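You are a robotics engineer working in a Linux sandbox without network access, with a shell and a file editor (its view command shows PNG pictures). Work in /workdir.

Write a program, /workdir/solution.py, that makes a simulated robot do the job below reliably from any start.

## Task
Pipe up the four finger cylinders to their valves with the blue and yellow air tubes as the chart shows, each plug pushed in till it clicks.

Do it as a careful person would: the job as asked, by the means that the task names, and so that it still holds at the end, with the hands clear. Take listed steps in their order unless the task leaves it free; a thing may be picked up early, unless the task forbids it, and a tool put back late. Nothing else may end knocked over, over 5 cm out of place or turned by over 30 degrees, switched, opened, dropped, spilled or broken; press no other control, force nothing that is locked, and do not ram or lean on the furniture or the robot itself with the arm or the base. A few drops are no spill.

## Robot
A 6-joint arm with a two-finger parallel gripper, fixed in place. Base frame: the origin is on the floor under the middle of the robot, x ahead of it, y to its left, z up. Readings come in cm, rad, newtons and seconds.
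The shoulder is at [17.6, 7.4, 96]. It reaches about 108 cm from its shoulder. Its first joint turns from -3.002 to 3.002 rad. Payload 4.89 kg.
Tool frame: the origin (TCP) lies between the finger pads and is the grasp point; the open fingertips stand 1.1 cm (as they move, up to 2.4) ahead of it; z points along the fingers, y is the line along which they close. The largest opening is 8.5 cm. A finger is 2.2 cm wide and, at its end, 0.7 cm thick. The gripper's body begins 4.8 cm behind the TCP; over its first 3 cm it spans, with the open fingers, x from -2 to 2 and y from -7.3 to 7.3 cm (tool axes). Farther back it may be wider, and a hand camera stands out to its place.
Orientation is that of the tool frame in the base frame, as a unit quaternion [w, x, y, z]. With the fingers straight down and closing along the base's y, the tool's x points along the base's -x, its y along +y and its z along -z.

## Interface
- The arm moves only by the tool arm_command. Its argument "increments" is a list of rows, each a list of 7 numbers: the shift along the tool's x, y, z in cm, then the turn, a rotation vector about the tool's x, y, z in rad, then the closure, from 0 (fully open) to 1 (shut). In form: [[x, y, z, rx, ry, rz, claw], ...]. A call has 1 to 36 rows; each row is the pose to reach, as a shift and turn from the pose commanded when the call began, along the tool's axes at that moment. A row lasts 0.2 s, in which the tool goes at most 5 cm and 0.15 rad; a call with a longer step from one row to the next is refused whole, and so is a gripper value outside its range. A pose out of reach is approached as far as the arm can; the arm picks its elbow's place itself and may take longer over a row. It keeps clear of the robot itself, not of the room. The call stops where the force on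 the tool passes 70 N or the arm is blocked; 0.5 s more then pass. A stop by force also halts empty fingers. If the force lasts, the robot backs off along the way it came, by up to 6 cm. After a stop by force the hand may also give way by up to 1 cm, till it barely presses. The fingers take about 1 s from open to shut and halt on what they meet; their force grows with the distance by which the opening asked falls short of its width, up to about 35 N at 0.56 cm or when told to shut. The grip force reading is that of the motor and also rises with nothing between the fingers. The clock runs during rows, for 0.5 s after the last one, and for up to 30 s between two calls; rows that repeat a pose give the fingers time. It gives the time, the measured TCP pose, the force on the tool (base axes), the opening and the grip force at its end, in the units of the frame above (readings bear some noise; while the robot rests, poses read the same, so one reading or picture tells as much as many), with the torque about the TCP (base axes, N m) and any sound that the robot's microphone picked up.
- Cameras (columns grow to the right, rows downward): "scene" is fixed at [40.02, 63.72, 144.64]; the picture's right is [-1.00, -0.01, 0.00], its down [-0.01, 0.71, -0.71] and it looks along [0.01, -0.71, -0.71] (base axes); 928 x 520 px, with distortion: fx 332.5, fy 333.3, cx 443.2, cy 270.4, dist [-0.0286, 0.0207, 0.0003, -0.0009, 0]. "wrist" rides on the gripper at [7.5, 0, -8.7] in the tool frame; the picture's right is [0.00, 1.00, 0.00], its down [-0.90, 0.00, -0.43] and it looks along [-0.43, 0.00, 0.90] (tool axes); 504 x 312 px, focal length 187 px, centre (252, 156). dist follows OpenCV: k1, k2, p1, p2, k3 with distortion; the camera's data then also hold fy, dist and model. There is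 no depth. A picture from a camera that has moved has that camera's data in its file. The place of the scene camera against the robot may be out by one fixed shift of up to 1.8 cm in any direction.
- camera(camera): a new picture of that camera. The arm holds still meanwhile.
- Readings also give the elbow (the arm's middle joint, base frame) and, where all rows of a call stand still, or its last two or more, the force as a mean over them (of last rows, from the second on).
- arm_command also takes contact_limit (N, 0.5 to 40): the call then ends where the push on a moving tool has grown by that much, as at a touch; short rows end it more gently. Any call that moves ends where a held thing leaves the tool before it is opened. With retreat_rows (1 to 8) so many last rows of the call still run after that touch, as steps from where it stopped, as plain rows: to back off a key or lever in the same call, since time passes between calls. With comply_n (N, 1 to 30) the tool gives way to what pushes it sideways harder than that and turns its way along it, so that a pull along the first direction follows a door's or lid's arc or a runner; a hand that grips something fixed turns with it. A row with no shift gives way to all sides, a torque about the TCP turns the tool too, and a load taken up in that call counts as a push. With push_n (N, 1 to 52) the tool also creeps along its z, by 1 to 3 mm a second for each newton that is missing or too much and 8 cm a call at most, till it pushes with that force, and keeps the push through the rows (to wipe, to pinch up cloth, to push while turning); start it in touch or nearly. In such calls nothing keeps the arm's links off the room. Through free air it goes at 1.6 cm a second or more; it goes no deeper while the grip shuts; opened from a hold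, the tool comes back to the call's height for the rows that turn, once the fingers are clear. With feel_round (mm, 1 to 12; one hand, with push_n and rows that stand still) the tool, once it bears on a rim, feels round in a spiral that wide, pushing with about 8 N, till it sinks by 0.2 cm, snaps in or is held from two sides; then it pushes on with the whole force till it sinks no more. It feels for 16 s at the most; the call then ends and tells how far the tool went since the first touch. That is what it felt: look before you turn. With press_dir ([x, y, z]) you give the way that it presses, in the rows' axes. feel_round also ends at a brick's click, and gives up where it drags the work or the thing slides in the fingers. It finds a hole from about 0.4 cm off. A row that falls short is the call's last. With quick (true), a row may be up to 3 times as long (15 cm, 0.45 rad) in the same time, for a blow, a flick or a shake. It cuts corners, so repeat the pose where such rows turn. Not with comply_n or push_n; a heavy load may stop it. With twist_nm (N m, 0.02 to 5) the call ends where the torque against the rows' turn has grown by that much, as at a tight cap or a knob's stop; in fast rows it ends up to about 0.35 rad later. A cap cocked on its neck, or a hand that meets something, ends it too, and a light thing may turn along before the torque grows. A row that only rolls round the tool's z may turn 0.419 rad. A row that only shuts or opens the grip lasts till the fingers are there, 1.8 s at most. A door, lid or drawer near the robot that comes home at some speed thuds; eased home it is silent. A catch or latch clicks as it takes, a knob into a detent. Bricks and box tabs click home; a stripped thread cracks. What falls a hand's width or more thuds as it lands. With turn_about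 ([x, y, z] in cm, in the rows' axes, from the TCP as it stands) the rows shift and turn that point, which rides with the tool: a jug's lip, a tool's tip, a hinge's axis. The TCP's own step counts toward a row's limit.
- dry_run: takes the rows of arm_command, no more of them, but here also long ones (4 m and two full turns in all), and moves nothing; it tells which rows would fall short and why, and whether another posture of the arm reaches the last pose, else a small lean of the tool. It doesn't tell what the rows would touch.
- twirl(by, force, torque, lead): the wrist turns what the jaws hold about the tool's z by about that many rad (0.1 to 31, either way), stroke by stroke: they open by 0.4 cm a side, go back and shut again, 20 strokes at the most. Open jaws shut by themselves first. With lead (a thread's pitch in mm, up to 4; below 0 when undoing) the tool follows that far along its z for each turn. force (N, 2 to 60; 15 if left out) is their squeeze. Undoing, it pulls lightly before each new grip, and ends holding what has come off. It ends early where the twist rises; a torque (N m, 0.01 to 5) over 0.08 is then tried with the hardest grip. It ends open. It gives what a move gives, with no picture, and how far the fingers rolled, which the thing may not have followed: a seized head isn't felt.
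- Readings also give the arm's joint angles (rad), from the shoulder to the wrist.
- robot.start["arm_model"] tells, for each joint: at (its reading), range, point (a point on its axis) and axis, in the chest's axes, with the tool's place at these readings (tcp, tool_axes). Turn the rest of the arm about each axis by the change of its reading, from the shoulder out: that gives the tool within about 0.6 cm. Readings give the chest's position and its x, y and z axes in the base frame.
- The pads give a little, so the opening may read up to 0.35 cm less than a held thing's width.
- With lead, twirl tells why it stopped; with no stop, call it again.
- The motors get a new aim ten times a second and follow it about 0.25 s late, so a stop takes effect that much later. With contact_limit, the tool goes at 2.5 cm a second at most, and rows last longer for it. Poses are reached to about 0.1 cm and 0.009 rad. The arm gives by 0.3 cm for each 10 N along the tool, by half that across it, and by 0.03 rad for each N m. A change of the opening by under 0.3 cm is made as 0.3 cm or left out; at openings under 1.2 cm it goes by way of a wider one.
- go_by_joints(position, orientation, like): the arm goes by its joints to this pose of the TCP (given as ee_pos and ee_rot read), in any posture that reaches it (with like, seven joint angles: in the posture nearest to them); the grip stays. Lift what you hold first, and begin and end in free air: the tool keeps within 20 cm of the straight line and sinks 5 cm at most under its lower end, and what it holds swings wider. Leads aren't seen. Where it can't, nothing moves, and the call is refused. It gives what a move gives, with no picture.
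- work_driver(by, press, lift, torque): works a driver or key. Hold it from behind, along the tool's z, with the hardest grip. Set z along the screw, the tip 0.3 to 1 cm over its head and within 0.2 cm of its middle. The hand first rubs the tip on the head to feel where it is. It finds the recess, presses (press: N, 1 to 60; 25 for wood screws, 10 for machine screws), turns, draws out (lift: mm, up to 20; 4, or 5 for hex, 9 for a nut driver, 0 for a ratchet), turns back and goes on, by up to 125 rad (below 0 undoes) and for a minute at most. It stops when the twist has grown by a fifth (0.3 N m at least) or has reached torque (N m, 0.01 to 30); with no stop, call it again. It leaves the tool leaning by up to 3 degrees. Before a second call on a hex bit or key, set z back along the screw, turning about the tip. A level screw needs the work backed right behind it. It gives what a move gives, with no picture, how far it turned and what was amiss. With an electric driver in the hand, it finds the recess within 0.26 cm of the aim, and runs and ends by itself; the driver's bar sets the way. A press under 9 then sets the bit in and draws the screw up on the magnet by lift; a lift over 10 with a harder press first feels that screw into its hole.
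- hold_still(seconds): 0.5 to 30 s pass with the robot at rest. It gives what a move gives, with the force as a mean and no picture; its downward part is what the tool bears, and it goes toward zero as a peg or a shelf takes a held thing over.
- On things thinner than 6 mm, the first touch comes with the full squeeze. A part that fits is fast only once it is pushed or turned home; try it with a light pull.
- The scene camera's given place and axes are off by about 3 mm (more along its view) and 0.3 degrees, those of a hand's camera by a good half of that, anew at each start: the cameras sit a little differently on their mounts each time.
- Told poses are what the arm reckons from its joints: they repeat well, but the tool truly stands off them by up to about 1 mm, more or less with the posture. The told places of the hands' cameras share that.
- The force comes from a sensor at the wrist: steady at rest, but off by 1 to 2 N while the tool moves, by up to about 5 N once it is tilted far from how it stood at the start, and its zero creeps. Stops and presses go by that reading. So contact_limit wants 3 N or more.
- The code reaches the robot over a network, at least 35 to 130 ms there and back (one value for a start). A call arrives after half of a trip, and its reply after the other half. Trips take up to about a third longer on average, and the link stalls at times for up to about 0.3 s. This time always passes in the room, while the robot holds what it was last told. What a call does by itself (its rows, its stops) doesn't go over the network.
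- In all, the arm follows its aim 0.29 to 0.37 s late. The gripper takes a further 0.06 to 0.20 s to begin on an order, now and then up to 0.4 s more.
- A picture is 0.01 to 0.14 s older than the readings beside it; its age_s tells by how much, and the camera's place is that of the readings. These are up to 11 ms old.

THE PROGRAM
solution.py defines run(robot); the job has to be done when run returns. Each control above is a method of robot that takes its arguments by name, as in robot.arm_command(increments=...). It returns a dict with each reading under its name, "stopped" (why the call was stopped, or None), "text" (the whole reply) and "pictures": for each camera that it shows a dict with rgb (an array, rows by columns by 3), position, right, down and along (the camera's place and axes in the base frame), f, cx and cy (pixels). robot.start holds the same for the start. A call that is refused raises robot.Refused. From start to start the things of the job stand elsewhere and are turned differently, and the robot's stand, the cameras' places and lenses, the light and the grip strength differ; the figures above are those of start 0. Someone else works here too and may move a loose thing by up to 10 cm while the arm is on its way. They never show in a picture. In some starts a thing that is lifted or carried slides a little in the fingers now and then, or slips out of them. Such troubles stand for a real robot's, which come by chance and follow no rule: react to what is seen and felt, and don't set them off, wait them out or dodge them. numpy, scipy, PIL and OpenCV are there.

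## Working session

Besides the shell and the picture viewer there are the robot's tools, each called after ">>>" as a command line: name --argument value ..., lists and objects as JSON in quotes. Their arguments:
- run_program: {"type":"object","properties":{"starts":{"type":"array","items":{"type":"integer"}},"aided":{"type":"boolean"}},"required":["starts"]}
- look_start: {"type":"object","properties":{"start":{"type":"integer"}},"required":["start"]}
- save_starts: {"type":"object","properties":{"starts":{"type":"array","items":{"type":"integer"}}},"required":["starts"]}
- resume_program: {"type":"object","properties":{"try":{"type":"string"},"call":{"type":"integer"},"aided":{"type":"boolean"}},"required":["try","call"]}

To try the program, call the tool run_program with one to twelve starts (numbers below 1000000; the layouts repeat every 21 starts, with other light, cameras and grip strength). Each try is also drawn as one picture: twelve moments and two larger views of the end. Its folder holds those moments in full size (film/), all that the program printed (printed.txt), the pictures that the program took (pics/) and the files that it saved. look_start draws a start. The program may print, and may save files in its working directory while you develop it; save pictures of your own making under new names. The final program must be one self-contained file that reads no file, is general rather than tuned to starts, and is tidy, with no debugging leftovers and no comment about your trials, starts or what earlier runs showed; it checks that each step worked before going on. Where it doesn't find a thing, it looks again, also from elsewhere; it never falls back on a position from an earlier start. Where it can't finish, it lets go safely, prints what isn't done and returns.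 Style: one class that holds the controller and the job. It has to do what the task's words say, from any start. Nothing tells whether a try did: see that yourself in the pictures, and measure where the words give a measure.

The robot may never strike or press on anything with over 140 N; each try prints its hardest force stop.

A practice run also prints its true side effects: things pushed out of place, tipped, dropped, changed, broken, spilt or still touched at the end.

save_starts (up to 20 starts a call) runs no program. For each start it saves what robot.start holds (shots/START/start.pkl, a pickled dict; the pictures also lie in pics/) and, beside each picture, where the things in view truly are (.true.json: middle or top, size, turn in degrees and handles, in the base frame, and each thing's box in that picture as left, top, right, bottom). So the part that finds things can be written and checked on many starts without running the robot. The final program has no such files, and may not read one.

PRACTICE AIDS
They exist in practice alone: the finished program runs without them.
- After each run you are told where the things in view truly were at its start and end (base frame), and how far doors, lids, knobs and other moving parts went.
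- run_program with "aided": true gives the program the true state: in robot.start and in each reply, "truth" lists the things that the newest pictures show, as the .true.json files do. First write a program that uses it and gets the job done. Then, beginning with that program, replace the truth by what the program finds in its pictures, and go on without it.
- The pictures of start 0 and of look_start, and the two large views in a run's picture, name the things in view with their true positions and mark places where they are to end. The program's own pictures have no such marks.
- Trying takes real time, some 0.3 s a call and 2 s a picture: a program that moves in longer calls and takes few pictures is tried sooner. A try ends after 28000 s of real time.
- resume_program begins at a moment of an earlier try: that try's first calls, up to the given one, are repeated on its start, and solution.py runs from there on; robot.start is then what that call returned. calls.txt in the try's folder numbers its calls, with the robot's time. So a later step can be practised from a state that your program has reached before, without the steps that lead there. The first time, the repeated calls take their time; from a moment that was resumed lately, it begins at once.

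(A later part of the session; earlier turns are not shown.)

View /workdir/tmp/mid.png

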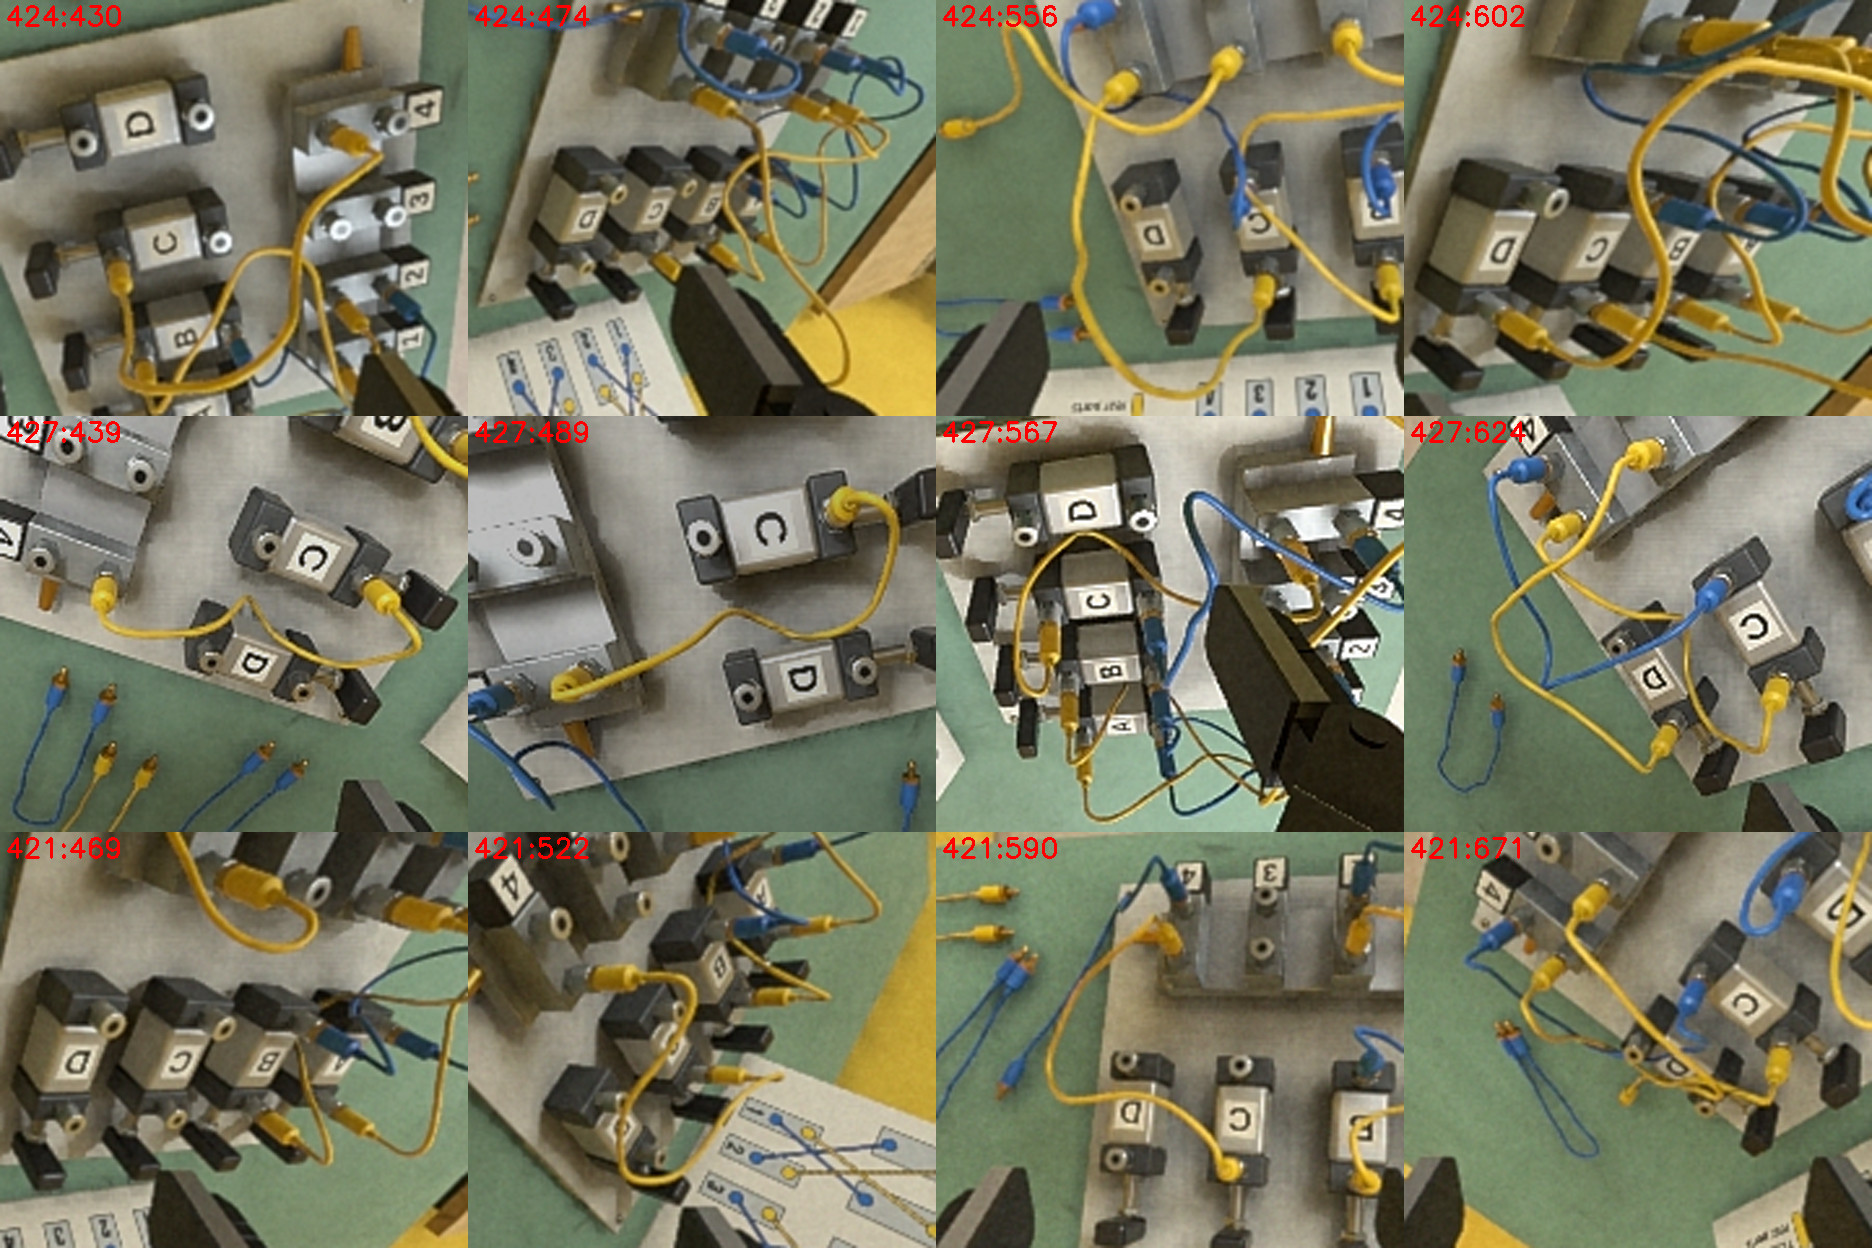

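```bash
cd /workdir && sed -n 898,1290p solution.py
```

```text
    def sketch_ways(self, position, axes):
        """Ways to a pose, as corner poses: straight, or up, across and down, rolling either way round."""
        tilt = unit(np.cross(self.axes[:, 2], axes[:, 2])) * angle_between(self.axes[:, 2], axes[:, 2])
        roll = Rotation.from_matrix((turn(tilt) @ self.axes).T @ axes).as_rotvec()[2]
        start, end = posture(self.position, self.axes, 0.08), posture(position, axes)
        if start is not None and end is not None:
            roll += 2 * np.pi * np.round((end.joints[5] - start.joints[5] - roll) / (2 * np.pi))
        for height, inward in product((0.0, 10.0, 15.0, 20.0, 25.0, 30.0, 36.0), (0.0, 6.0, 13.0)):
            first, last = (p + UP * max(TABLE + height - p[2], 0.0) - inward * level(p - ARM_BASE)
                           for p in (self.position, position))
            if 0.0 < height <= min(self.position[2], position[2]) - TABLE:
                continue
            across = [(first + share * (last - first), turn(share * tilt) @ self.axes @ turn(share * roll * UP))
                      for share in np.linspace(0.0, 1.0, 2 + int(abs(roll) / 0.8))]
            yield [(self.position, self.axes)] + across + [(position, axes)]

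    def plan_way(self, position, axes, anchor=None):
        """The way to a pose that is shortest and keeps best off the work, and within a tube's reach of its anchor."""
        def length(corners):
            return np.linalg.norm(np.diff([corner[0] for corner in corners], axis=0), axis=1).sum()

        opening = self.held.width if self.held else self.opening
        clutter, best = self.clutter(), None
        ends = [self.clearance(*pose, opening, self.held) for pose in ((self.position, self.axes), (position, axes))]
        for corners in sorted(self.sketch_ways(position, axes), key=length):
            way = SimpleNamespace(cost=0.05 * length(corners), poses=[], risks=[])
            if best is not None and way.cost > best.cost:
                break
            for start, end in zip(corners, corners[1:]):
                if np.linalg.norm(end[0] - start[0]) + np.abs(end[1] - start[1]).max() > 1e-3:
                    way.poses += between(start, end, 2.5 if self.opening == 0.0 else 4.0, 0.125)
            for pose in way.poses:
                away = [np.linalg.norm(pose[0] - p) for p in (self.position, position)]
                wanted = min(2.5, *(max(gap, 0.0) + 0.3 * distance for gap, distance in zip(ends, away)))
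                gap = self.clearance(*pose, opening, self.held)
                brush = self.brush(*pose, hand_balls(opening) + (0, 0, 0, min(1.5, 0.2 * min(away))), clutter)
                snag = self.among_arches(*pose, opening)
                way.risks.append(snag or brush > 0.0)
                way.cost += 0.1 * brush + 0.3 * snag
                way.cost += 2.0 * max(wanted - gap, 0.0) if gap > 0.4 * wanted - 0.1 else np.inf
                if anchor is not None:
                    way.cost += max(np.linalg.norm(pose[0] - anchor) - (TUBE_LENGTH - 8.0), 0.0)
                if way.cost >= (np.inf if best is None else best.cost):
                    break
            else:
                best = way
        return best

    def view_poses(self, target, offset, yaw):
        """A few poses that show a place from as near the wished offset and yaw as the hand may come."""
        reach, clutter = np.linalg.norm(offset), self.clutter()
        directions = np.vstack([unit(offset), directions_around(400)[:130]])
        choices = list(product(directions[directions @ offset > 0.6 * reach], (1.0, 1.15, 1.35, 1.7),
                               (0.0, 0.6, -0.6, 1.2, -1.2, 1.9, -1.9, 2.6, -2.6)))
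        costs = [3.0 * angle_between(direction, offset) + 2.0 * (scale - 1.0) + 0.25 * abs(swing)
                 for direction, scale, swing in choices]
        balls, found = hand_balls(self.opening) + (0, 0, 0, 1.5), 0
        for direction, scale, swing in (choices[k] for k in np.argsort(costs, kind="stable")):
            camera = target + direction * reach * scale
            position, axes = aimed(camera, -direction, yaw + swing, 0.24)
            if (self.clearance(position, axes, self.opening) > 2.0 and self.brush(position, axes, balls, clutter) == 0.0
                    and not self.hidden_by_plate(camera, target)):
                yield position, axes
                found += 1
                if found == 3:
                    return

    def holding_at(self, point):
        """The tool pose, turned as little as may be, that has the held thing at this point, or None."""
        for swing in np.vstack([np.zeros(3), *(angle * directions_around(20) for angle in (0.3, 0.6, 0.9, 1.3))]):
            axes = turn(swing) @ self.axes
            position = point - axes @ self.held.middle
            if axes[2, 2] < -0.4 and self.clearance(position, axes, self.held.width, self.held) > 2.5:
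                return position, axes
        return None

    @staticmethod
    def grip_on(slant, depth, side=1.0, width=PLUG_WIDTH):
        """A plug or tube in the tool frame: slanting from the fingers, and this deep behind the pads' corner."""
        axis = np.array([side * np.sin(slant), 0.0, np.cos(slant)])
        outward = np.array([-side * np.cos(slant), 0.0, np.sin(slant)])
        corners = np.array([(x, 0.0, fingertip(PLUG_WIDTH)) for x in (-1.1, 1.1)])
        along = (corners @ axis).max() - 0.1 - 0.6 * abs(np.cos(slant))
        if width == TUBE_WIDTH:
            along = corners[(corners @ outward).argmax()] @ axis
        middle = along * axis + ((corners @ outward).max() - depth) * outward
        return SimpleNamespace(middle=middle, axis=axis, width=width, lead=0.0)

    @staticmethod
    def pose_for(held, middle, axis, toward):
        """The tool pose that puts a held plug there, with the fingers pointing toward a side of it."""
        axes = frame(axis, toward) @ frame(held.axis, UP).T
        return middle - axes @ held.middle, axes

    def grips(self, plug, slants, sides=(1.0,)):
        """The ways to grip a plug where it lies, with what each costs."""
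        clutter = self.clutter(np.vstack([plug.middle + np.arange(-2.0, 2.1, 0.5)[:, None] * plug.axis, plug.tube[:5]]))
        balls = np.vstack([hand_balls(PICK_OPENING), [(0.0, y, 1.3, 0.9) for y in (-0.7, 0.7)]])
        grips, axis = [], plug.axis
        for slant, side, roll in product(slants, sides, np.radians(np.arange(-180, 180, 12))):
            toward = turn(roll * axis) @ frame(axis, (0.01, 0.0, -1.0))[:, 0]
            if (axis * np.cos(slant) + toward * np.sin(slant))[2] > -0.4:
                continue
            for depth in (1.0, 0.8, 0.58, 0.45):
                held = self.grip_on(slant, depth, side)
                position, axes = self.pose_for(held, plug.middle, axis, toward)
                gap = min(self.clearance(position, axes, opening) for opening in (PLUG_WIDTH, PICK_OPENING))
                if gap > (0.3 if depth > 0.6 else 0.18) or gap == -np.inf:
                    break
            way_in = [position - back * axes[:, 2] for back in (1.5, 3.0, 5.0)]
            if gap < 0.18 or min(self.clearance(p, axes, PICK_OPENING) for p in way_in) < 0.25:
                continue
            cost = 2.0 * max(0.8 - depth, 0.0) ** 2 + 5.0 * max(0.58 - depth, 0.0) + 0.7 * abs(axes[2, 1])
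            cost += 0.5 * self.brush(position, axes, balls, clutter) + 0.2 * self.brush(way_in[1], axes, balls, clutter)
            if cost < 4.5 + 0.5 * self.setbacks:
                cost += self.whim()
                grips.append(SimpleNamespace(position=position, axes=axes, held=held, cost=cost, plug=plug))
        return grips

    def pinches(self, tube, lead=TIP):
        """The ways to pinch a stretch of tube that begins so far behind its plug, with what each costs."""
        balls = np.vstack([hand_balls(RELEASE_OPENING), [(0.0, y, 1.3, 0.9) for y in (-0.7, 0.7)]])
        pinches = []
        for k in range(3, len(tube) - 2, 2):
            point, clutter = tube[k], self.clutter(tube[max(k - 4, 0):k + 5])
            lying = point[2] < TABLE + 0.6
            if lying:
                point = np.array([*point[:2], TABLE + 0.5])
            for slant, skew, roll in product(np.radians((30, 45, 65, 90, 115, 135, 150)), (0.0, 0.4, -0.4),
                                             (0.0,) if lying else (0.0, 0.6, -0.6)):
                axis = turn(skew * UP) @ unit((tube[k - 1] - tube[k + 1]) * (1.0, 1.0, not lying))
                toward = turn(roll * axis) @ frame(axis, (0.01, 0.0, -1.0))[:, 0]
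                for side in (1.0, -1.0):
                    held = self.grip_on(slant, 0.2 if lying else 0.55, side, TUBE_WIDTH)
                    held.lead = lead + k * TUBE_STEP
                    position, axes = self.pose_for(held, point, axis, toward)
                    if axes[2, 2] < -0.4 and all(self.clearance(position + shift, axes, RELEASE_OPENING) > 0.2
                                                 for shift in (0.0, 2.0 * UP, 2.0 * UP - 4.0 * axes[:, 2])):
                        cost = 0.5 * self.brush(position, axes, balls, clutter) + 2.0 * abs(skew) + abs(roll) + 0.04 * k
                        cost += 1.0 + axes[2, 2] + self.whim()
                        pinches.append(SimpleNamespace(position=position, axes=axes, held=held, lying=lying, cost=cost))
        return pinches

    def whim(self):
        """A chance cost that grows with the setbacks, so that a plan that failed is not made again and again."""
        return self.random.uniform(0.0, 0.5 * min(self.setbacks, 4))

    def crossing(self, port):
        """Where a tube hangs nearest over a port, its upward course there and whether a plug would nip it; or None."""
        pieces = [np.linspace(plug.tube[:-1], plug.tube[1:], 3).reshape(-1, 3) for plug in self.plugs if plug.port]
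        points = np.vstack([np.zeros((0, 3)), *pieces]) - self.from_plate(PORTS[port])
        offsets = np.hypot(*points[:, :2].T) + 0.2 * np.maximum(points[:, 2] - 3.0, 0.0) + 9.0 * (points[:, 2] < -0.2)
        if offsets.min(initial=np.inf) > 2.5:
            return None
        spot = points[offsets.argmin()]
        course = np.linalg.svd(points[np.linalg.norm(points - spot, axis=1) < 1.7] - spot)[2][0]
        return SimpleNamespace(spot=spot, course=course * np.copysign(1.0, course[2]), nips=offsets.min() < 1.1)

    def ways_in(self, port, yaw):
        """Ways to bring the held plug over a port, best first: straight, or dipping beside it to take a tube aside."""
        def poses(*places):
            return [self.pose_for(self.held, middle + place, -UP, heading(yaw)) for place in places]

        middle, crossing = self.from_plate(PORTS[port]) + TIP * UP, self.crossing(port)
        if crossing is None:
            return [poses(2.0 * UP)] * 2
        along, clutter, low = level(crossing.course), self.clutter(), ramp(-crossing.spot[2], -2.5, -0.7)
        ways = [(9.0 if crossing.nips else -9.0, poses(2.0 * UP))]
        for ahead, aside in product((along, -along), (np.cross(UP, along), np.cross(along, UP))):
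            offset = np.clip(crossing.spot @ aside, -1.1, 1.1)
            start, end = (1.5 * ahead + way * aside for way in (min(offset, 0.3) - 2.3, offset + 1.0 + low))
            way = poses(start + np.clip(crossing.spot[2] + 1.0, 2.0, 6.0) * UP, start - UP, end - UP, end + 0.35 * UP)
            if min(self.clearance(*pose, PLUG_WIDTH, self.held) for pose in way) > 0.1:
                cost = 0.15 * self.brush(*way[1], hand_balls(PLUG_WIDTH), clutter) - (0.7 + low) * offset
                cost -= 1.2 * heading(yaw) @ aside + 2.0 * crossing.course[2] * (ahead @ along)
                ways.append((cost + self.whim(), way))
        return [way for _, way in sorted(ways, key=lambda way: way[0])] + [poses(2.0 * UP)]

    def stands(self, held, port, anchor):
        """The ways to stand a held plug in a port with its tube leading away to the anchor, best first."""
        middle = self.from_plate(PORTS[port]) + (TIP - SEAT_DEPTH) * UP
        clutter, crossing, stands = self.clutter(), self.crossing(port), []
        for yaw in np.radians(np.arange(0, 360, 15)):
            position, axes = self.pose_for(held, middle, -UP, heading(yaw))
            places = [position, position + 3.5 * UP, position - 6.0 * axes[:, 2]]
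            gap = min(self.clearance(p, axes, RELEASE_OPENING) for p in places)
            pivot = middle - UP
            rocked = [(pivot + swing @ (position + 0.5 * UP - pivot), swing @ axes)
                      for swing in turn(np.outer((-0.17, 0.17), axes[:, 1]))]
            if gap > 0.1 and min(self.clearance(*pose, PLUG_WIDTH) for pose in rocked) > 0.0:
                cost = 0.15 * sum(self.brush(p, axes, hand_balls(RELEASE_OPENING), clutter) for p in places)
                cost += 0.5 * (1.0 + heading(yaw) @ self.plate_axes[:, :2] @ unit(PORTS[port][:2] * (1.0, 3.0)))
                astride = ramp(heading(yaw) @ level(middle - anchor), -0.1, 0.8)
                cost += astride * (2.0 if self.partner[port] in self.filled else 0.7)
                if crossing and crossing.nips:
                    cost += 1.0 - abs(heading(yaw) @ level(crossing.course))
                stands.append(SimpleNamespace(yaw=yaw, cost=cost))
        return sorted(stands, key=lambda stand: stand.cost)

    def plan_plug(self, plug, port):
        """The best grip on a plug from which it can be stood in a port, or None."""
        best = None
        for slant in np.radians((40, 34, 46, 28, 52, 58, 64, 70)):
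            awkwardness = 8.0 * (slant - np.radians(40)) ** 2
            grips = self.grips(plug, [slant]) if best is None or awkwardness < best.cost else []
            if grips:
                grip = min(grips, key=lambda grip: grip.cost)
                stands = self.stands(grip.held, port, plug.mate.middle if plug.mate else plug.tube[-1])
                if stands:
                    grip.cost += stands[0].cost + awkwardness
                    if best is None or grip.cost < best.cost:
                        best = grip
        return best

    # ------------------------------------------------------------------ looking round

    def find_work(self):
        """Find the plate and the chart, and give the chart's connections."""
        for place in ((62.0, -8.0, 114.0), (54.0, 8.0, 116.0), (58.0, -24.0, 112.0), (70.0, -4.0, 112.0)):
            self.glide(np.array(place), frame(-UP, -heading(0.0)))
            if self.find_plate(self.picture()) > 0.6:
                break
        else:
            raise Setback("the plate was not found")
        self.chart_corner, self.chart_axes = self.chart_frame(*self.from_plate([22.0, 0.0, 0.0])[:2], 0.0)
        for aside in (0.0, 12.0, -12.0, 5.0):
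            view = self.look_at(self.from_plate([26.0, aside, 4.0]), (-28.0, 0.0, 28.0))
            if view is not None and self.find_chart(view) > 0.55:
                connections, margin = self.read_chart(view)
                if margin > 0.08:
                    break
        else:
            raise Setback("the chart could not be read")
        views = []
        for offset, yaw in (((-8, 13, 22), -1.4), ((-14, 0, 21), 0.0), ((-8, -13, 22), 1.2), ((-2, 0, 24), 0.0),
                            ((-12, 8, 18), -0.5), ((-12, -8, 18), 0.5), ((-18, 0, 16), 0.0)):
            views.append(self.look_at(self.from_plate([-5.0, 0.0, 7.0]), offset, yaw))
            views = [view for view in views if view is not None]
            if len(views) > 3:
                count, error = self.calibrate(views)
                if count >= 20 and error < 0.5:
                    return connections
        raise Setback("the ports were not found")

    def explore(self, views, points, count):
        """Add pictures to the views, each from where it shows most that they leave open about these points."""
        def sight(view, visible):
            offsets = points - view.position
            return unit(offsets), visible * np.minimum(1000.0 / (offsets ** 2).sum(axis=1), 1.0)

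        self.opening = FULL_OPENING
        poses, sights = [], []
        for _ in range(1200):
            target = points[self.random.integers(len(points), size=5)].mean(axis=0)
            direction = unit(self.random.uniform(-0.8, 0.8, 3) * (1, 1, 0) - UP)
            camera = target - self.random.uniform(26.0, 44.0) * direction
            position, axes = aimed(camera, direction, self.random.uniform(-1.8, 1.8), 0.15)
            if (position[2] > TABLE + 19.0 and axes[2, 2] < -0.6 and not self.among_arches(position, axes, FULL_OPENING)
                    and self.clearance(position, axes, FULL_OPENING) > 3.0):
                view = SimpleNamespace(position=camera, axes=CAMERA_AXES @ axes.T,
                                       focal=self.open_view.focal, centre=self.open_view.centre)
                poses.append((position, axes))
                sights.append(sight(view, sample(self.open_view.free, project(view, points)[0])))
        if not poses:
            raise Setback("there is no place to look from")
        directions, gains = map(np.array, zip(*sights))
        known, wanted = 0, len(views) + count
        for _ in range(2 * count):
            for view in views[known:]:
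                direction, shown = sight(view, self.sees(view, points, 1.6)[1])
                gains *= 1.0 - shown * (0.35 + 0.6 * np.exp(15.0 * ((directions * direction).sum(axis=-1) - 1.0)))
            known = len(views)
            efforts = np.array([gap_between(pose, (self.position, self.axes), 20.0) for pose in poses])
            best = np.argmax(gains.sum(axis=1) / (120.0 + efforts))
            gains[best] = 0.0
            try:
                self.travel(*poses[best])
            except Setback:
                continue
            views.append(self.situate(self.picture()))
            if len(views) == wanted:
                return
        if len(views) < 2:
            raise Setback("the hand can't get to where it would look from")

    def zone(self, side):
        """Points that stand for one side of the table and the room over the plate."""
        table = product(np.arange(-21, 22, 6), (19, 23, 27, 32, 38, 45), (0.7,))
        over = product(np.arange(-15, 20, 6), (-10, -3, 3, 8, 13), (5.0, 13.0))
        return self.from_plate(np.array([*table, *over]) * (1, side, 1))

    def follow_tube(self, views, plug):
        """Trace a plug's tube, and note it as far as the views bear it out."""
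        plug.steps, plug.mate, plug.margin = self.trace(views, plug), None, 0.0
        path = self.retrace(plug.steps, plug.steps[-1].costs.argmin())
        lost = np.nonzero(ndimage.uniform_filter1d(path[:, 3], 7) < 0.25)[0]
        plug.tube = path[:max(lost[0], 2) if len(lost) else None, :3]

    def take_stock(self, views):
        """Find the loose plugs, follow each tube, and pair the plugs that share one."""
        plugs = [self.seated_plug(port) for port in self.filled] + self.find_plugs(views)
        for plug in plugs:
            self.follow_tube(views, plug)
        self.pair(plugs)
        unsure = [plug for plug in plugs if plug.margin < 10.0 and plug.fit > 0.7]
        for plug in [plug for plug in unsure if len(plug.tube) == len(plug.steps)]:
            axis = unit(plug.tube[-1] - plug.tube[-4])
            barrel = plug.tube[-1] + 1.1 * axis
            rivals = [other for other in plugs if other.port is None and other.margin < 10.0 and other is not plug
                      and other.colour == plug.colour and np.linalg.norm(other.middle - barrel) < 2.5]
            others = [other for other in plugs if not any(other is rival for rival in rivals)]
            found = self.plug_at(views, plug.colour, barrel, [axis], others)
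            if found:
                self.follow_tube(views, found)
                plugs = others + [found]
                self.pair(plugs)
        self.plugs = [plug for plug in plugs if plug.mate or (plug.fit > 0.7 and (plug.port or plug.seen > 2))]
        for plug in self.plugs:
            if plug.mate:
                plug.tube = plug.half
            if plug.port is None:
                self.rest_on_table(plug, 0.17)
        self.find_strays(views)

    def find_strays(self, views):
        """Note where tubes lie on the table that none of the known plugs accounts for."""
        across = np.arange(18.2, 52.0, 0.3)
        grid = np.meshgrid(np.arange(TABLE_FRONT, 24.0, 0.3), [*across, *-across], 0.3)
        table = self.from_plate(np.stack(grid, -1).reshape(-1, 3))
        self.strays = {}
        known = self.clutter()[:, :3]
        for colour in ("blue", "yellow"):
            points = table[self.tube_evidence(views, colour, table) > 0.8]
            points = points[cdist(points, known).min(axis=1, initial=np.inf) > 1.3]
            self.strays[colour] = points[np.unique(np.round(points / TUBE_STEP), axis=0, return_index=True)[1]]

    def stretches(self, views, colour):
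        """The plainest straight pieces of the stray tubes of a colour."""
        fan = np.array([np.outer(np.linspace(-2.4, 2.4, 7), heading(a)) for a in np.arange(18) * np.pi / 18])
        stretches = []
        for point in self.strays[colour]:
            scores = self.tube_evidence(views, colour, (point + fan).reshape(-1, 3)).reshape(len(fan), -1).mean(axis=1)
            stretches.append((scores.max() - scores.mean(), point + fan[scores.argmax()]))
        return [tube for score, tube in sorted(stretches, key=lambda stretch: -stretch[0])[:8] if score > 0.6]

    def seated_plug(self, port):
        """The plug that is home in a port."""
        return SimpleNamespace(colour=port[1], port=port, axis=-UP, fit=1.0,
                               middle=self.from_plate(PORTS[port]) + (TIP - SEAT_DEPTH) * UP)

    def pair(self, plugs):
        """Pair the plugs in the way that explains most, and tell each by how much its mate beats any other choice."""
        links = {(i, j): self.join(plugs[i].steps, plugs[j].steps) for i, j in combinations(range(len(plugs)), 2)
                 if self.may_pair(plugs[i], plugs[j])}

        @lru_cache(maxsize=None)
        def cheapest(rest, banned=None):
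            if not rest:
                return 0.0, ()
            cost, pairs = cheapest(rest[1:], banned)
            options = [(cost + 40.0 * ramp(plugs[rest[0]].fit, 0.52, 0.78) - 10.0, pairs)]
            for pair in ((rest[0], other) for other in rest[1:]):
                if pair in links and pair != banned and links[pair][0] < 60.0:
                    cost, pairs = cheapest(tuple(k for k in rest if k not in pair), banned)
                    options.append((cost + links[pair][0], (pair, *pairs)))
            return min(options)

        for plug in plugs:
            plug.mate, plug.margin = None, 0.0
        for colour in ("blue", "yellow"):
            members = tuple(k for k, plug in enumerate(plugs) if plug.colour == colour)
            total, pairs = cheapest(members)
            for i, j in pairs:
                path = links[i, j][1]
                plugs[i].mate, plugs[j].mate = plugs[j], plugs[i]
                plugs[i].half, plugs[j].half = path[:len(path) // 2 + 1], path[:len(path) // 2:-1]
                plugs[i].margin = plugs[j].margin = cheapest(members, (i, j))[0] - total

    def may_pair(self, one, two):
        """Whether two plugs can be on one tube, by their colour, their distance and the ports that they are in."""
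        partners = [self.partner[plug.port] for plug in (one, two) if plug.port]
        if len(partners) == 2:
            return partners[0] == two.port
        return (one.colour == two.colour and not any(port in self.filled for port in partners)
                and np.linalg.norm(one.middle - two.middle) < TUBE_LENGTH + 2.0)

    def inspect(self, plug):
        """Look at a plug closely from both its sides and refine its pose; give the views."""
        self.opening = PICK_OPENING
        aside = unit(np.cross(plug.axis, UP) + (0.0, 0.01, 0.0))
        above = unit(UP - 0.7 * plug.axis * plug.axis[2])
        sides = sorted((-1.0, 1.0), key=lambda side: -side * aside @ self.position)
        views = [self.look_at(plug.middle, 19.0 * unit(above + 0.6 * side * aside)) for side in sides]
```

```bash
cd /workdir && sed -n 1290,1675p solution.py
```

```text
        views = [self.look_at(plug.middle, 19.0 * unit(above + 0.6 * side * aside)) for side in sides]
        views = [self.situate(view) for view in views if view is not None]
        if len(views) < 2:
            raise Setback("the plug can't be seen closely")
        self.refit(plug, views)
        return views

    def refit(self, plug, views):
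        """Refine a plug's pose, and make sure that the newest view still shows it."""
        others = [other for other in self.plugs if other is not plug and other.port is None]
        fitted = self.fit_plug(views, plug.colour, plug.middle, plug.axis, others, (0.5, 0.5))
        if fitted is None or fitted.seen < 2 or fitted.fit < 0.62 or fitted.last_fit < 0.5:
            raise Setback("the plug is no longer where it was seen")
        if self.tail_cost(views, fitted) > 8.0:
            raise Setback("no tube shows at the plug's back")
        plug.middle, plug.axis = fitted.middle, fitted.axis
        self.rest_on_table(plug, 0.08)

    def check_ports(self):
        """Look at the filled ports, and strike off those where no barrel shows."""
        self.checked, views, doubtful = len(self.sounds), [], self.filled
        for _ in range(3):
            if doubtful:
                barrels = self.from_plate([PORTS[port] + 1.7 * UP for port in doubtful])
                self.explore(views, barrels, 3)
                shown = {colour: dict(zip(doubtful, self.barrel_support(views, colour, barrels, 1.6)))
                         for colour in ("blue", "yellow")}
                doubtful = [port for port in doubtful if shown[port[1]][port] < 0.6]
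        empty = [port for port in doubtful if shown["blue"][port] + shown["yellow"][port] <= 0.45]
        self.filled = [port for port in self.filled if port not in empty]

    # ------------------------------------------------------------------ handling plugs

    def pick(self, grip, views):
        """Take a plug by its barrel and lift it."""
        plug, axes = grip.plug, grip.axes
        self.travel(grip.position - 5.0 * axes[:, 2], axes)
        planned_axis = plug.axis
        self.refit(plug, views + [self.situate(self.picture())])
        axes = turn(np.cross(planned_axis, plug.axis)) @ axes
        position = plug.middle - axes @ grip.held.middle
        self.settle(position - 3.0 * axes[:, 2], axes)
        if self.glide(position, axes, 0.5, 6.0):
            self.glide(position, axes, 0.25, 9.0)
        if np.linalg.norm(position - self.position) > 0.45:
            raise Setback("the fingers met something beside the plug")
        self.set_grip(0.0)
        if abs(self.width - PLUG_WIDTH) > 0.2:
            raise Setback("the fingers did not close on the plug's barrel")
        middle, axis = np.array([plug.middle - self.position, plug.axis]) @ self.axes * (1, 0, 1)
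        self.take(plug, SimpleNamespace(middle=middle, axis=unit(axis), width=PLUG_WIDTH, lead=0.0))
        self.glide(self.position + 1.5 * unit(UP - self.axes[:, 2]), step=0.5, limit=10.0)
        self.check_hold()

    def pinch(self, grip, plug):
        """Take a tube between the fingertips, feeling for the table where it lies on it, and lift it."""
        self.opening = RELEASE_OPENING
        self.travel(grip.position + 2.0 * UP - 4.0 * grip.axes[:, 2], grip.axes)
        self.glide(grip.position + 1.0 * UP, grip.axes, 1.0, 6.0)
        rest = self.force
        self.glide(grip.position - 0.9 * grip.lying * UP, grip.axes, 0.15, 3.0)
        if np.linalg.norm(grip.position - self.position) > 0.9:
            raise Setback("the fingers met something beside the tube")
        self.relieve(rest, 1.0)
        self.set_grip(0.0)
        if not 0.1 < self.width < 1.0:
            raise Setback("the fingers did not close on the tube")
        self.take(plug, grip.held)
        self.glide(self.position + 1.5 * UP, step=0.5, limit=10.0)

    def take(self, plug, held):
        """Note what the hand holds; its tube no longer counts as being in the way."""
        self.held = held
        self.plugs = [other for other in self.plugs if plug is None or (other is not plug and other.mate is not plug)]

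    def check_hold(self):
        """Make sure that the fingers still stand a barrel's width apart."""
        if abs(self.width - PLUG_WIDTH) > 0.2:
            raise Setback("the plug has left the fingers")

    def let_go(self):
        """Open the fingers and take the hand clear of the work."""
        self.set_grip(RELEASE_OPENING)
        self.held = None
        self.back_off(9.0)
        self.rise()

    def tip(self):
        """The held plug's tip in the tool frame."""
        return self.held.middle + TIP * self.held.axis

    def depth_in(self, port):
        """How far the held plug's tip is below a port's mouth."""
        return (self.from_plate(PORTS[port]) - self.position - self.axes @ self.tip())[2]

    def heard(self, sound, since):
        return any(sound in text for text in self.sounds[since:])

    def relieve(self, rest, keep=0.0):
        """Shift the hand till it presses no more sideways, and downward with only this force."""
        load = self.force - rest - keep * UP
        self.command([[*np.clip(load * (0.025, 0.025, 0.035), -0.8, 0.8) @ self.axes, 0.0, 0.0, 0.0]] * 2)

    def enter(self, port, yaw):
        """Lower the held plug's stem into a port's mouth; give the force and torque at rest, or None."""
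        middle = self.from_plate(PORTS[port]) + (TIP + 0.35) * UP
        position, axes = self.pose_for(self.held, middle, -UP, heading(yaw))
        if self.glide(position, axes, 0.5, 8.0):
            return None
        self.settle(position, axes)
        rest = self.force, self.torque
        self.glide(self.position - 1.3 * UP, step=0.15, limit=5.0)
        if self.depth_in(port) < 0.4:
            push = 7.0 + max(rest[0][2], 0.0) / 2
            self.command([np.zeros(6)] * 3, push_n=push, feel_round=3.0, press_dir=-UP @ self.axes)
        return rest if 0.25 < self.depth_in(port) < SEAT_DEPTH else None

    def push_home(self, port, rest):
        """Push the stem in, rocking the plug about it till it is in line; tell whether it snapped home.

        A plug that snaps without a jump inwards has a tube nipped under its nut.
        """
        since, angle, wrong = len(self.sounds), 0.0, set()
        self.relieve(rest[0], max((self.force - rest[0])[2], 0.0))
        for goal in np.radians((0, 0, 3.5, -3.5, 0, 7, 3.5, -3.5, -7)):
            if np.sign(goal) in wrong and abs(goal) > 0.07:
                continue
            count = int(abs(goal - angle) / 0.02) + 1
            rows = [(0, 0, 0, 0, (goal - angle) * min(k / count, 1.0), 0) for k in range(1, count + 5)]
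            pivot, depth = self.tip() + 0.35 * UP @ self.axes, self.depth_in(port)
            self.command(rows, push_n=19.0 + rest[0][2], press_dir=-UP @ self.axes, turn_about=pivot)
            angle = goal
            if self.heard("snap", since):
                return self.depth_in(port) - depth > 0.145 or self.setbacks > 3
            moment = (self.torque - rest[1] - np.cross(self.axes @ pivot, self.force - rest[0])) @ self.axes[:, 1]
            if moment * np.sign(goal) < -22.0:
                wrong.add(np.sign(goal))
            if self.depth_in(port) > SEAT_DEPTH + 0.5:
                break
        return False

    def plug_in(self, port, anchor):
        """Carry the held plug to a port and push it in till it snaps."""
        stands = self.stands(self.held, port, anchor)
        if not stands:
            raise Setback("the hand can't stand the plug in its port")
        yaw = stands[0].yaw
        for attempt, (above, *dips) in enumerate(self.ways_in(port, yaw)[:4]):
            if attempt:
                self.glide(*above, 1.0, 10.0)
            else:
                self.travel(*above, anchor)
            self.check_hold()
            for pose in dips:
                if self.glide(*pose, 0.5, 6.0):
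                    self.glide(self.position + 1.5 * UP, step=0.5)
                    break
            rest = self.enter(port, yaw)
            if rest is not None and self.push_home(port, rest):
                self.filled.append(port)
                self.relieve(rest[0])
                self.let_go()
                return
            self.glide(self.position + 2.0 * UP, step=0.5)
            self.glide(self.position + max(above[0][2] - self.position[2], 0.5) * UP, step=1.0, limit=10.0)
        raise Setback("the plug did not snap home")

    def hoist(self, side, goal):
        """Lift the held tube clear of the others, and set its loose end on a free spot near a goal; give the spot."""
        point = (self.position + self.axes @ self.held.middle) * (1, 1, 0) + (TABLE + HOIST_HEIGHT) * UP
        tops = (self.holding_at(point - inward * level(point - ARM_BASE)) for inward in (0.0, 5.0, 10.0, 18.0))
        top = next(filter(None, tops), None)
        if top is None:
            raise Setback("the tube can't be lifted clear")
        self.travel(*top)
        spots = self.from_plate(list(product(np.arange(-12.0, 11.0, 2.0), side * np.arange(27.0, 38.0, 2.0), (0.7,))))
        clutter = self.clutter()[:, :3]
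        room = np.minimum(cdist(spots, clutter), cdist(spots + 3.0 * level(spots - goal), clutter))
        costs = 0.05 * np.linalg.norm(spots - ARM_BASE, axis=1) - room.min(axis=1, initial=7.0)
        costs += 0.4 * np.maximum(np.linalg.norm(spots - goal, axis=1) - 22.0, 0.0)
        for spot in spots[np.argsort(costs)]:
            over = spot + 3.0 * (self.axes @ self.held.axis) * (1, 1, 0)
            high = self.holding_at(over + HOIST_HEIGHT * UP)
            if high:
                self.travel(*high)
                self.travel(*self.holding_at(over + 27.0 * UP + 6.0 * level(goal - spot)) or high)
                return spot
        raise Setback("there is no room to set the tube down")

    def unhook(self, plug, side, anchor):
        """Swing the held plug out to the front and up, where its tube may have slipped under a valve's coil."""
        x, y, z = self.to_plate(np.vstack([plug.tube, plug.mate.tube]) if plug.mate else plug.tube).T
        if self.setbacks % 2 or ((x < -13.0) & (np.abs(y) < 11.0) & (z < 4.0)).any():
            for direction in ((-0.75, 0.66 * side, -0.15), (-0.75, 0.5 * side, 0.45), (-0.4, 0.3 * side, 0.85)):
                pose = self.holding_at(anchor + 25.0 * self.plate_axes @ unit(direction))
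                if pose:
                    self.travel(*pose, anchor)

    def lay_down(self, side, anchor):
        """Lay what the hand holds on a free spot beside the plate, with its plug pointing away from the anchor."""
        if anchor is not None and self.held.lead > 9.0:
            self.pull_out(side, anchor)
            return
        clutter, spots = self.clutter()[:, :3], []
        usual = self.grip_on(np.radians(45), 0.58)
        start, lead = self.axes @ self.held.axis, self.held.lead
        source = self.position if anchor is None else anchor
        for x, y, yaw in product(range(-14, 11, 3), range(22, 35, 3), np.radians(np.arange(0, 360, 20))):
            middle, axis = self.from_plate((x, side * y, self.held.width / 2 + 0.2)), heading(yaw)
            plug, span = middle + min(lead, 7.0) * axis, np.linalg.norm(middle - source)
            x, y, _ = self.to_plate(plug)
            cost = 0.6 * (4.0 - cdist([plug, middle, middle - 3.0 * axis], clutter).min(initial=4.0))
            cost += 0.04 * abs(x + 6.0) + 0.3 * max(-15.0 - x, 0.0) + 0.3 * max(28.0 - abs(y), 0.0)
            cost += 1.2 * angle_between(axis, level(middle - source)) + 0.3 * angle_between(axis, start)
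            cost += 0.2 * max(14.0 - span, 0.0)
            if anchor is not None:
                cost += max(span + lead - (TUBE_LENGTH - 5.0), 0.0)
            spots.append((cost + 0.5 * self.whim(), middle, axis, plug))
        for _, middle, axis, plug in sorted(spots, key=lambda spot: spot[0]):
            position, axes = self.pose_for(self.held, middle, axis, -UP)
            lift = max(0.25 - self.clearance(position, axes, RELEASE_OPENING), 0.0)
            handy = self.clearance(*self.pose_for(usual, plug + 3.0 * UP, axis, -UP), PICK_OPENING) > 2.5
            if lift < 1.0 and handy and self.plan_way(position + (lift + 2.0) * UP, axes, anchor):
                self.travel(position + (lift + 2.0) * UP, axes, anchor)
                self.glide(position + lift * UP, axes, 0.4, 5.0)
                self.let_go()
                return
        raise Setback("there is no room to lay the plug down")

    def pull_out(self, side, anchor):
        """Draw a tube that is held far from its loose plug away from the plate, as far as it reaches, and let it go."""
        outward = unit(self.from_plate([self.random.uniform(-12.0, 4.0), 40.0 * side, 8.0]) - anchor)
        pose = self.holding_at(anchor + (TUBE_LENGTH - self.held.lead - 1.0) * outward)
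        if pose is None:
            raise Setback("the tube can't be drawn away from the plate")
        self.travel(*pose, anchor)
        self.let_go()

    def fetch(self, plugs, side, anchor):
        """Take one of these plugs, or its tube, in any way that it can be taken, and lay it down better."""
        def grips():
            return self.grips(plug, np.radians((35, 50, 65, 80, 100, 115, 130, 145)), (1.0, -1.0))

        plug = min(plugs, key=lambda plug: np.linalg.norm(plug.middle - ARM_BASE) + 4.0 * self.whim())
        pinches = self.pinches(np.vstack([plug.tube, plug.mate.tube[:13:-1]]) if plug.mate else plug.tube)
        grip = self.best(pinches if pinches and self.setbacks % 3 == 2 else pinches + grips())
        if grip.held.width == TUBE_WIDTH:
            self.pinch(grip, plug)
        else:
            views = self.inspect(plug)
            self.pick(self.best(grips()), views)
        self.lay_down(side, self.hoist(side, self.from_plate([0.0, 40.0 * side, 0.0])) if anchor is None else anchor)

    def draw_out(self, views, ports, side, anchor):
        """Pinch a tube whose plugs are out of sight, and lay it out where they will show."""
        seated = next((plug for plug in self.plugs if plug.port in ports), None)
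        if seated:
            unseen = TIP + TUBE_LENGTH - TUBE_STEP * len(seated.tube)
            self.pinch(self.best(self.pinches(seated.tube[:13:-1], unseen)), seated)
        else:
            pinches = [grip for tube in self.stretches(views, ports[0][1]) for grip in self.pinches(tube)]
            self.pinch(self.best(pinches), None)
            anchor = self.hoist(side, self.from_plate([0.0, 40.0 * side, 0.0]))
        self.lay_down(side, anchor)

    @staticmethod
    def best(grips):
        if not grips:
            raise Setback("neither its plug nor its tube can be gripped")
        return min(grips, key=lambda grip: grip.cost)

    # ------------------------------------------------------------------ the job

    @staticmethod
    def order(connections):
        """The tubes as pairs of ports, in an order that keeps the hand's way free.

        The valve's end goes in first: a loose tube that hangs from a cylinder can slip under its finger.
        """
        return [((valve, colour), (connections[valve], colour)) for valve in "1243" for colour in ("yellow", "blue")]

    def search(self, ports, side):
        """Look for loose plugs that may go into the next empty one of a tube's ports; give them and the views."""
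        views, points, colour = [], self.zone(side), ports[0][1]
        begun = [port for port in self.filled if port[1] == colour and self.partner[port] not in self.filled]
        for count, margin in ((6, 12.0), (3, 10.0), (3, 8.0), (5, 0.0)):
            self.explore(views, points, count)
            self.take_stock(views)
            loose = [plug for plug in self.plugs if plug.port is None and plug.colour == colour]
            if any(port in begun for port in ports):
                plugs = [plug for plug in loose if plug.mate and plug.mate.port in ports and plug.margin > margin]
                if not plugs and margin == 0.0:
                    plugs = [plug for plug in loose if not plug.mate
                             and np.linalg.norm(plug.middle - self.from_plate(PORTS[ports[0]])) < TUBE_LENGTH]
            else:
                lenient = margin < 10.0
                plugs = [plug for plug in loose if (plug.mate.port is None if plug.mate else lenient and not begun)
                         and plug.fit > 0.65 and (lenient or side * self.to_plate(plug.middle)[1] > 0.0)]
            if plugs:
                break
            doubts = [plug.tube for plug in self.plugs if plug.colour == colour and plug.margin < 12.0
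                      and (plug.port is None or plug.port in ports)]
            doubts = np.vstack([self.strays[colour], *doubts])
            points = np.vstack([self.zone(side), self.zone(-side)])
            if len(doubts) and margin > 8.0:
                points = self.random.choice(doubts, 100) + self.random.uniform(-4.0, 4.0, (100, 3)) * (1, 1, 0)
        return plugs, views

    def advance(self, ports):
        """Take one step towards having a tube in these two ports."""
        port = next(port for port in ports if port not in self.filled)
        side, mouth = np.sign(sum(PORTS[port][1] for port in ports)) or 1.0, self.from_plate(PORTS[port])
        anchor = next((self.from_plate(PORTS[other]) + 4.0 * UP for other in ports if other in self.filled), None)
        plugs, views = self.search(ports, side)
        sure = [plug for plug in plugs if anchor is None or plug.margin > 8.0 - 2.0 * self.setbacks]
        grips = [grip for grip in (self.plan_plug(plug, port) for plug in sure) if grip and self.setbacks % 3 < 2]
        grip = min(grips, key=lambda grip: grip.cost + 0.15 * np.linalg.norm(grip.plug.middle - mouth), default=None)
        try:
            if grip:
                plugs = [grip.plug]
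                views = self.inspect(grip.plug)
                grip = self.plan_plug(grip.plug, port)
            if grip:
                self.pick(grip, views)
                if anchor is None:
                    anchor = self.hoist(side, mouth)
                else:
                    self.unhook(grip.plug, side, anchor)
                self.plug_in(port, anchor)
            elif plugs:
                self.fetch(plugs, side, anchor)
            else:
                self.draw_out(views, ports, side, anchor)
        finally:
            self.free_hand(side, anchor)

    def free_hand(self, side, anchor):
        """Leave the hand empty and clear of the work."""
        try:
            if self.held and self.width > 0.1:
                self.lay_down(side, anchor)
        finally:
            if self.opening != RELEASE_OPENING:
                self.let_go()

    def pipe(self, tubes):
        """Work at the tubes till all are in, finishing those begun first and putting off one that keeps failing."""
        tries = dict.fromkeys(tubes, 0)
        while todo := [ports for ports in self.undone(tubes) if tries[ports] < 18]:
            ports = min(todo, key=lambda ports: (tries[ports] // 9, set(ports).isdisjoint(self.filled)))
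            tries[ports] += 1
            count = len(self.filled)
            try:
                self.advance(ports)
            except Setback as setback:
                self.report(ports, setback)
            self.setbacks = 0 if len(self.filled) > count else self.setbacks + 1
            if self.heard("pop", self.checked) or not self.undone(tubes):
                self.check_ports()

    def undone(self, tubes):
        """The tubes that are not yet in both their ports."""
        return [ports for ports in tubes if not set(ports) <= set(self.filled)]

    @staticmethod
    def report(ports, setback):
        print(f"{ports[0][1]} tube {ports[0][0]} to {ports[1][0]}: {setback}")

    def run(self):
        """Do the job, and print what is left undone."""
        tubes = []
        try:
            tubes = self.order(self.find_work())
            self.partner = {port: other for ports in tubes for port, other in permutations(ports)}
            self.pipe(tubes)
        except Setback as setback:
            print(f"{'The ports are unchecked' if tubes else 'No tube is in'}: {setback}")
        for ports in self.undone(tubes):
            self.report(ports, "not done")


def run(robot):
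    Piper(robot).run()
```

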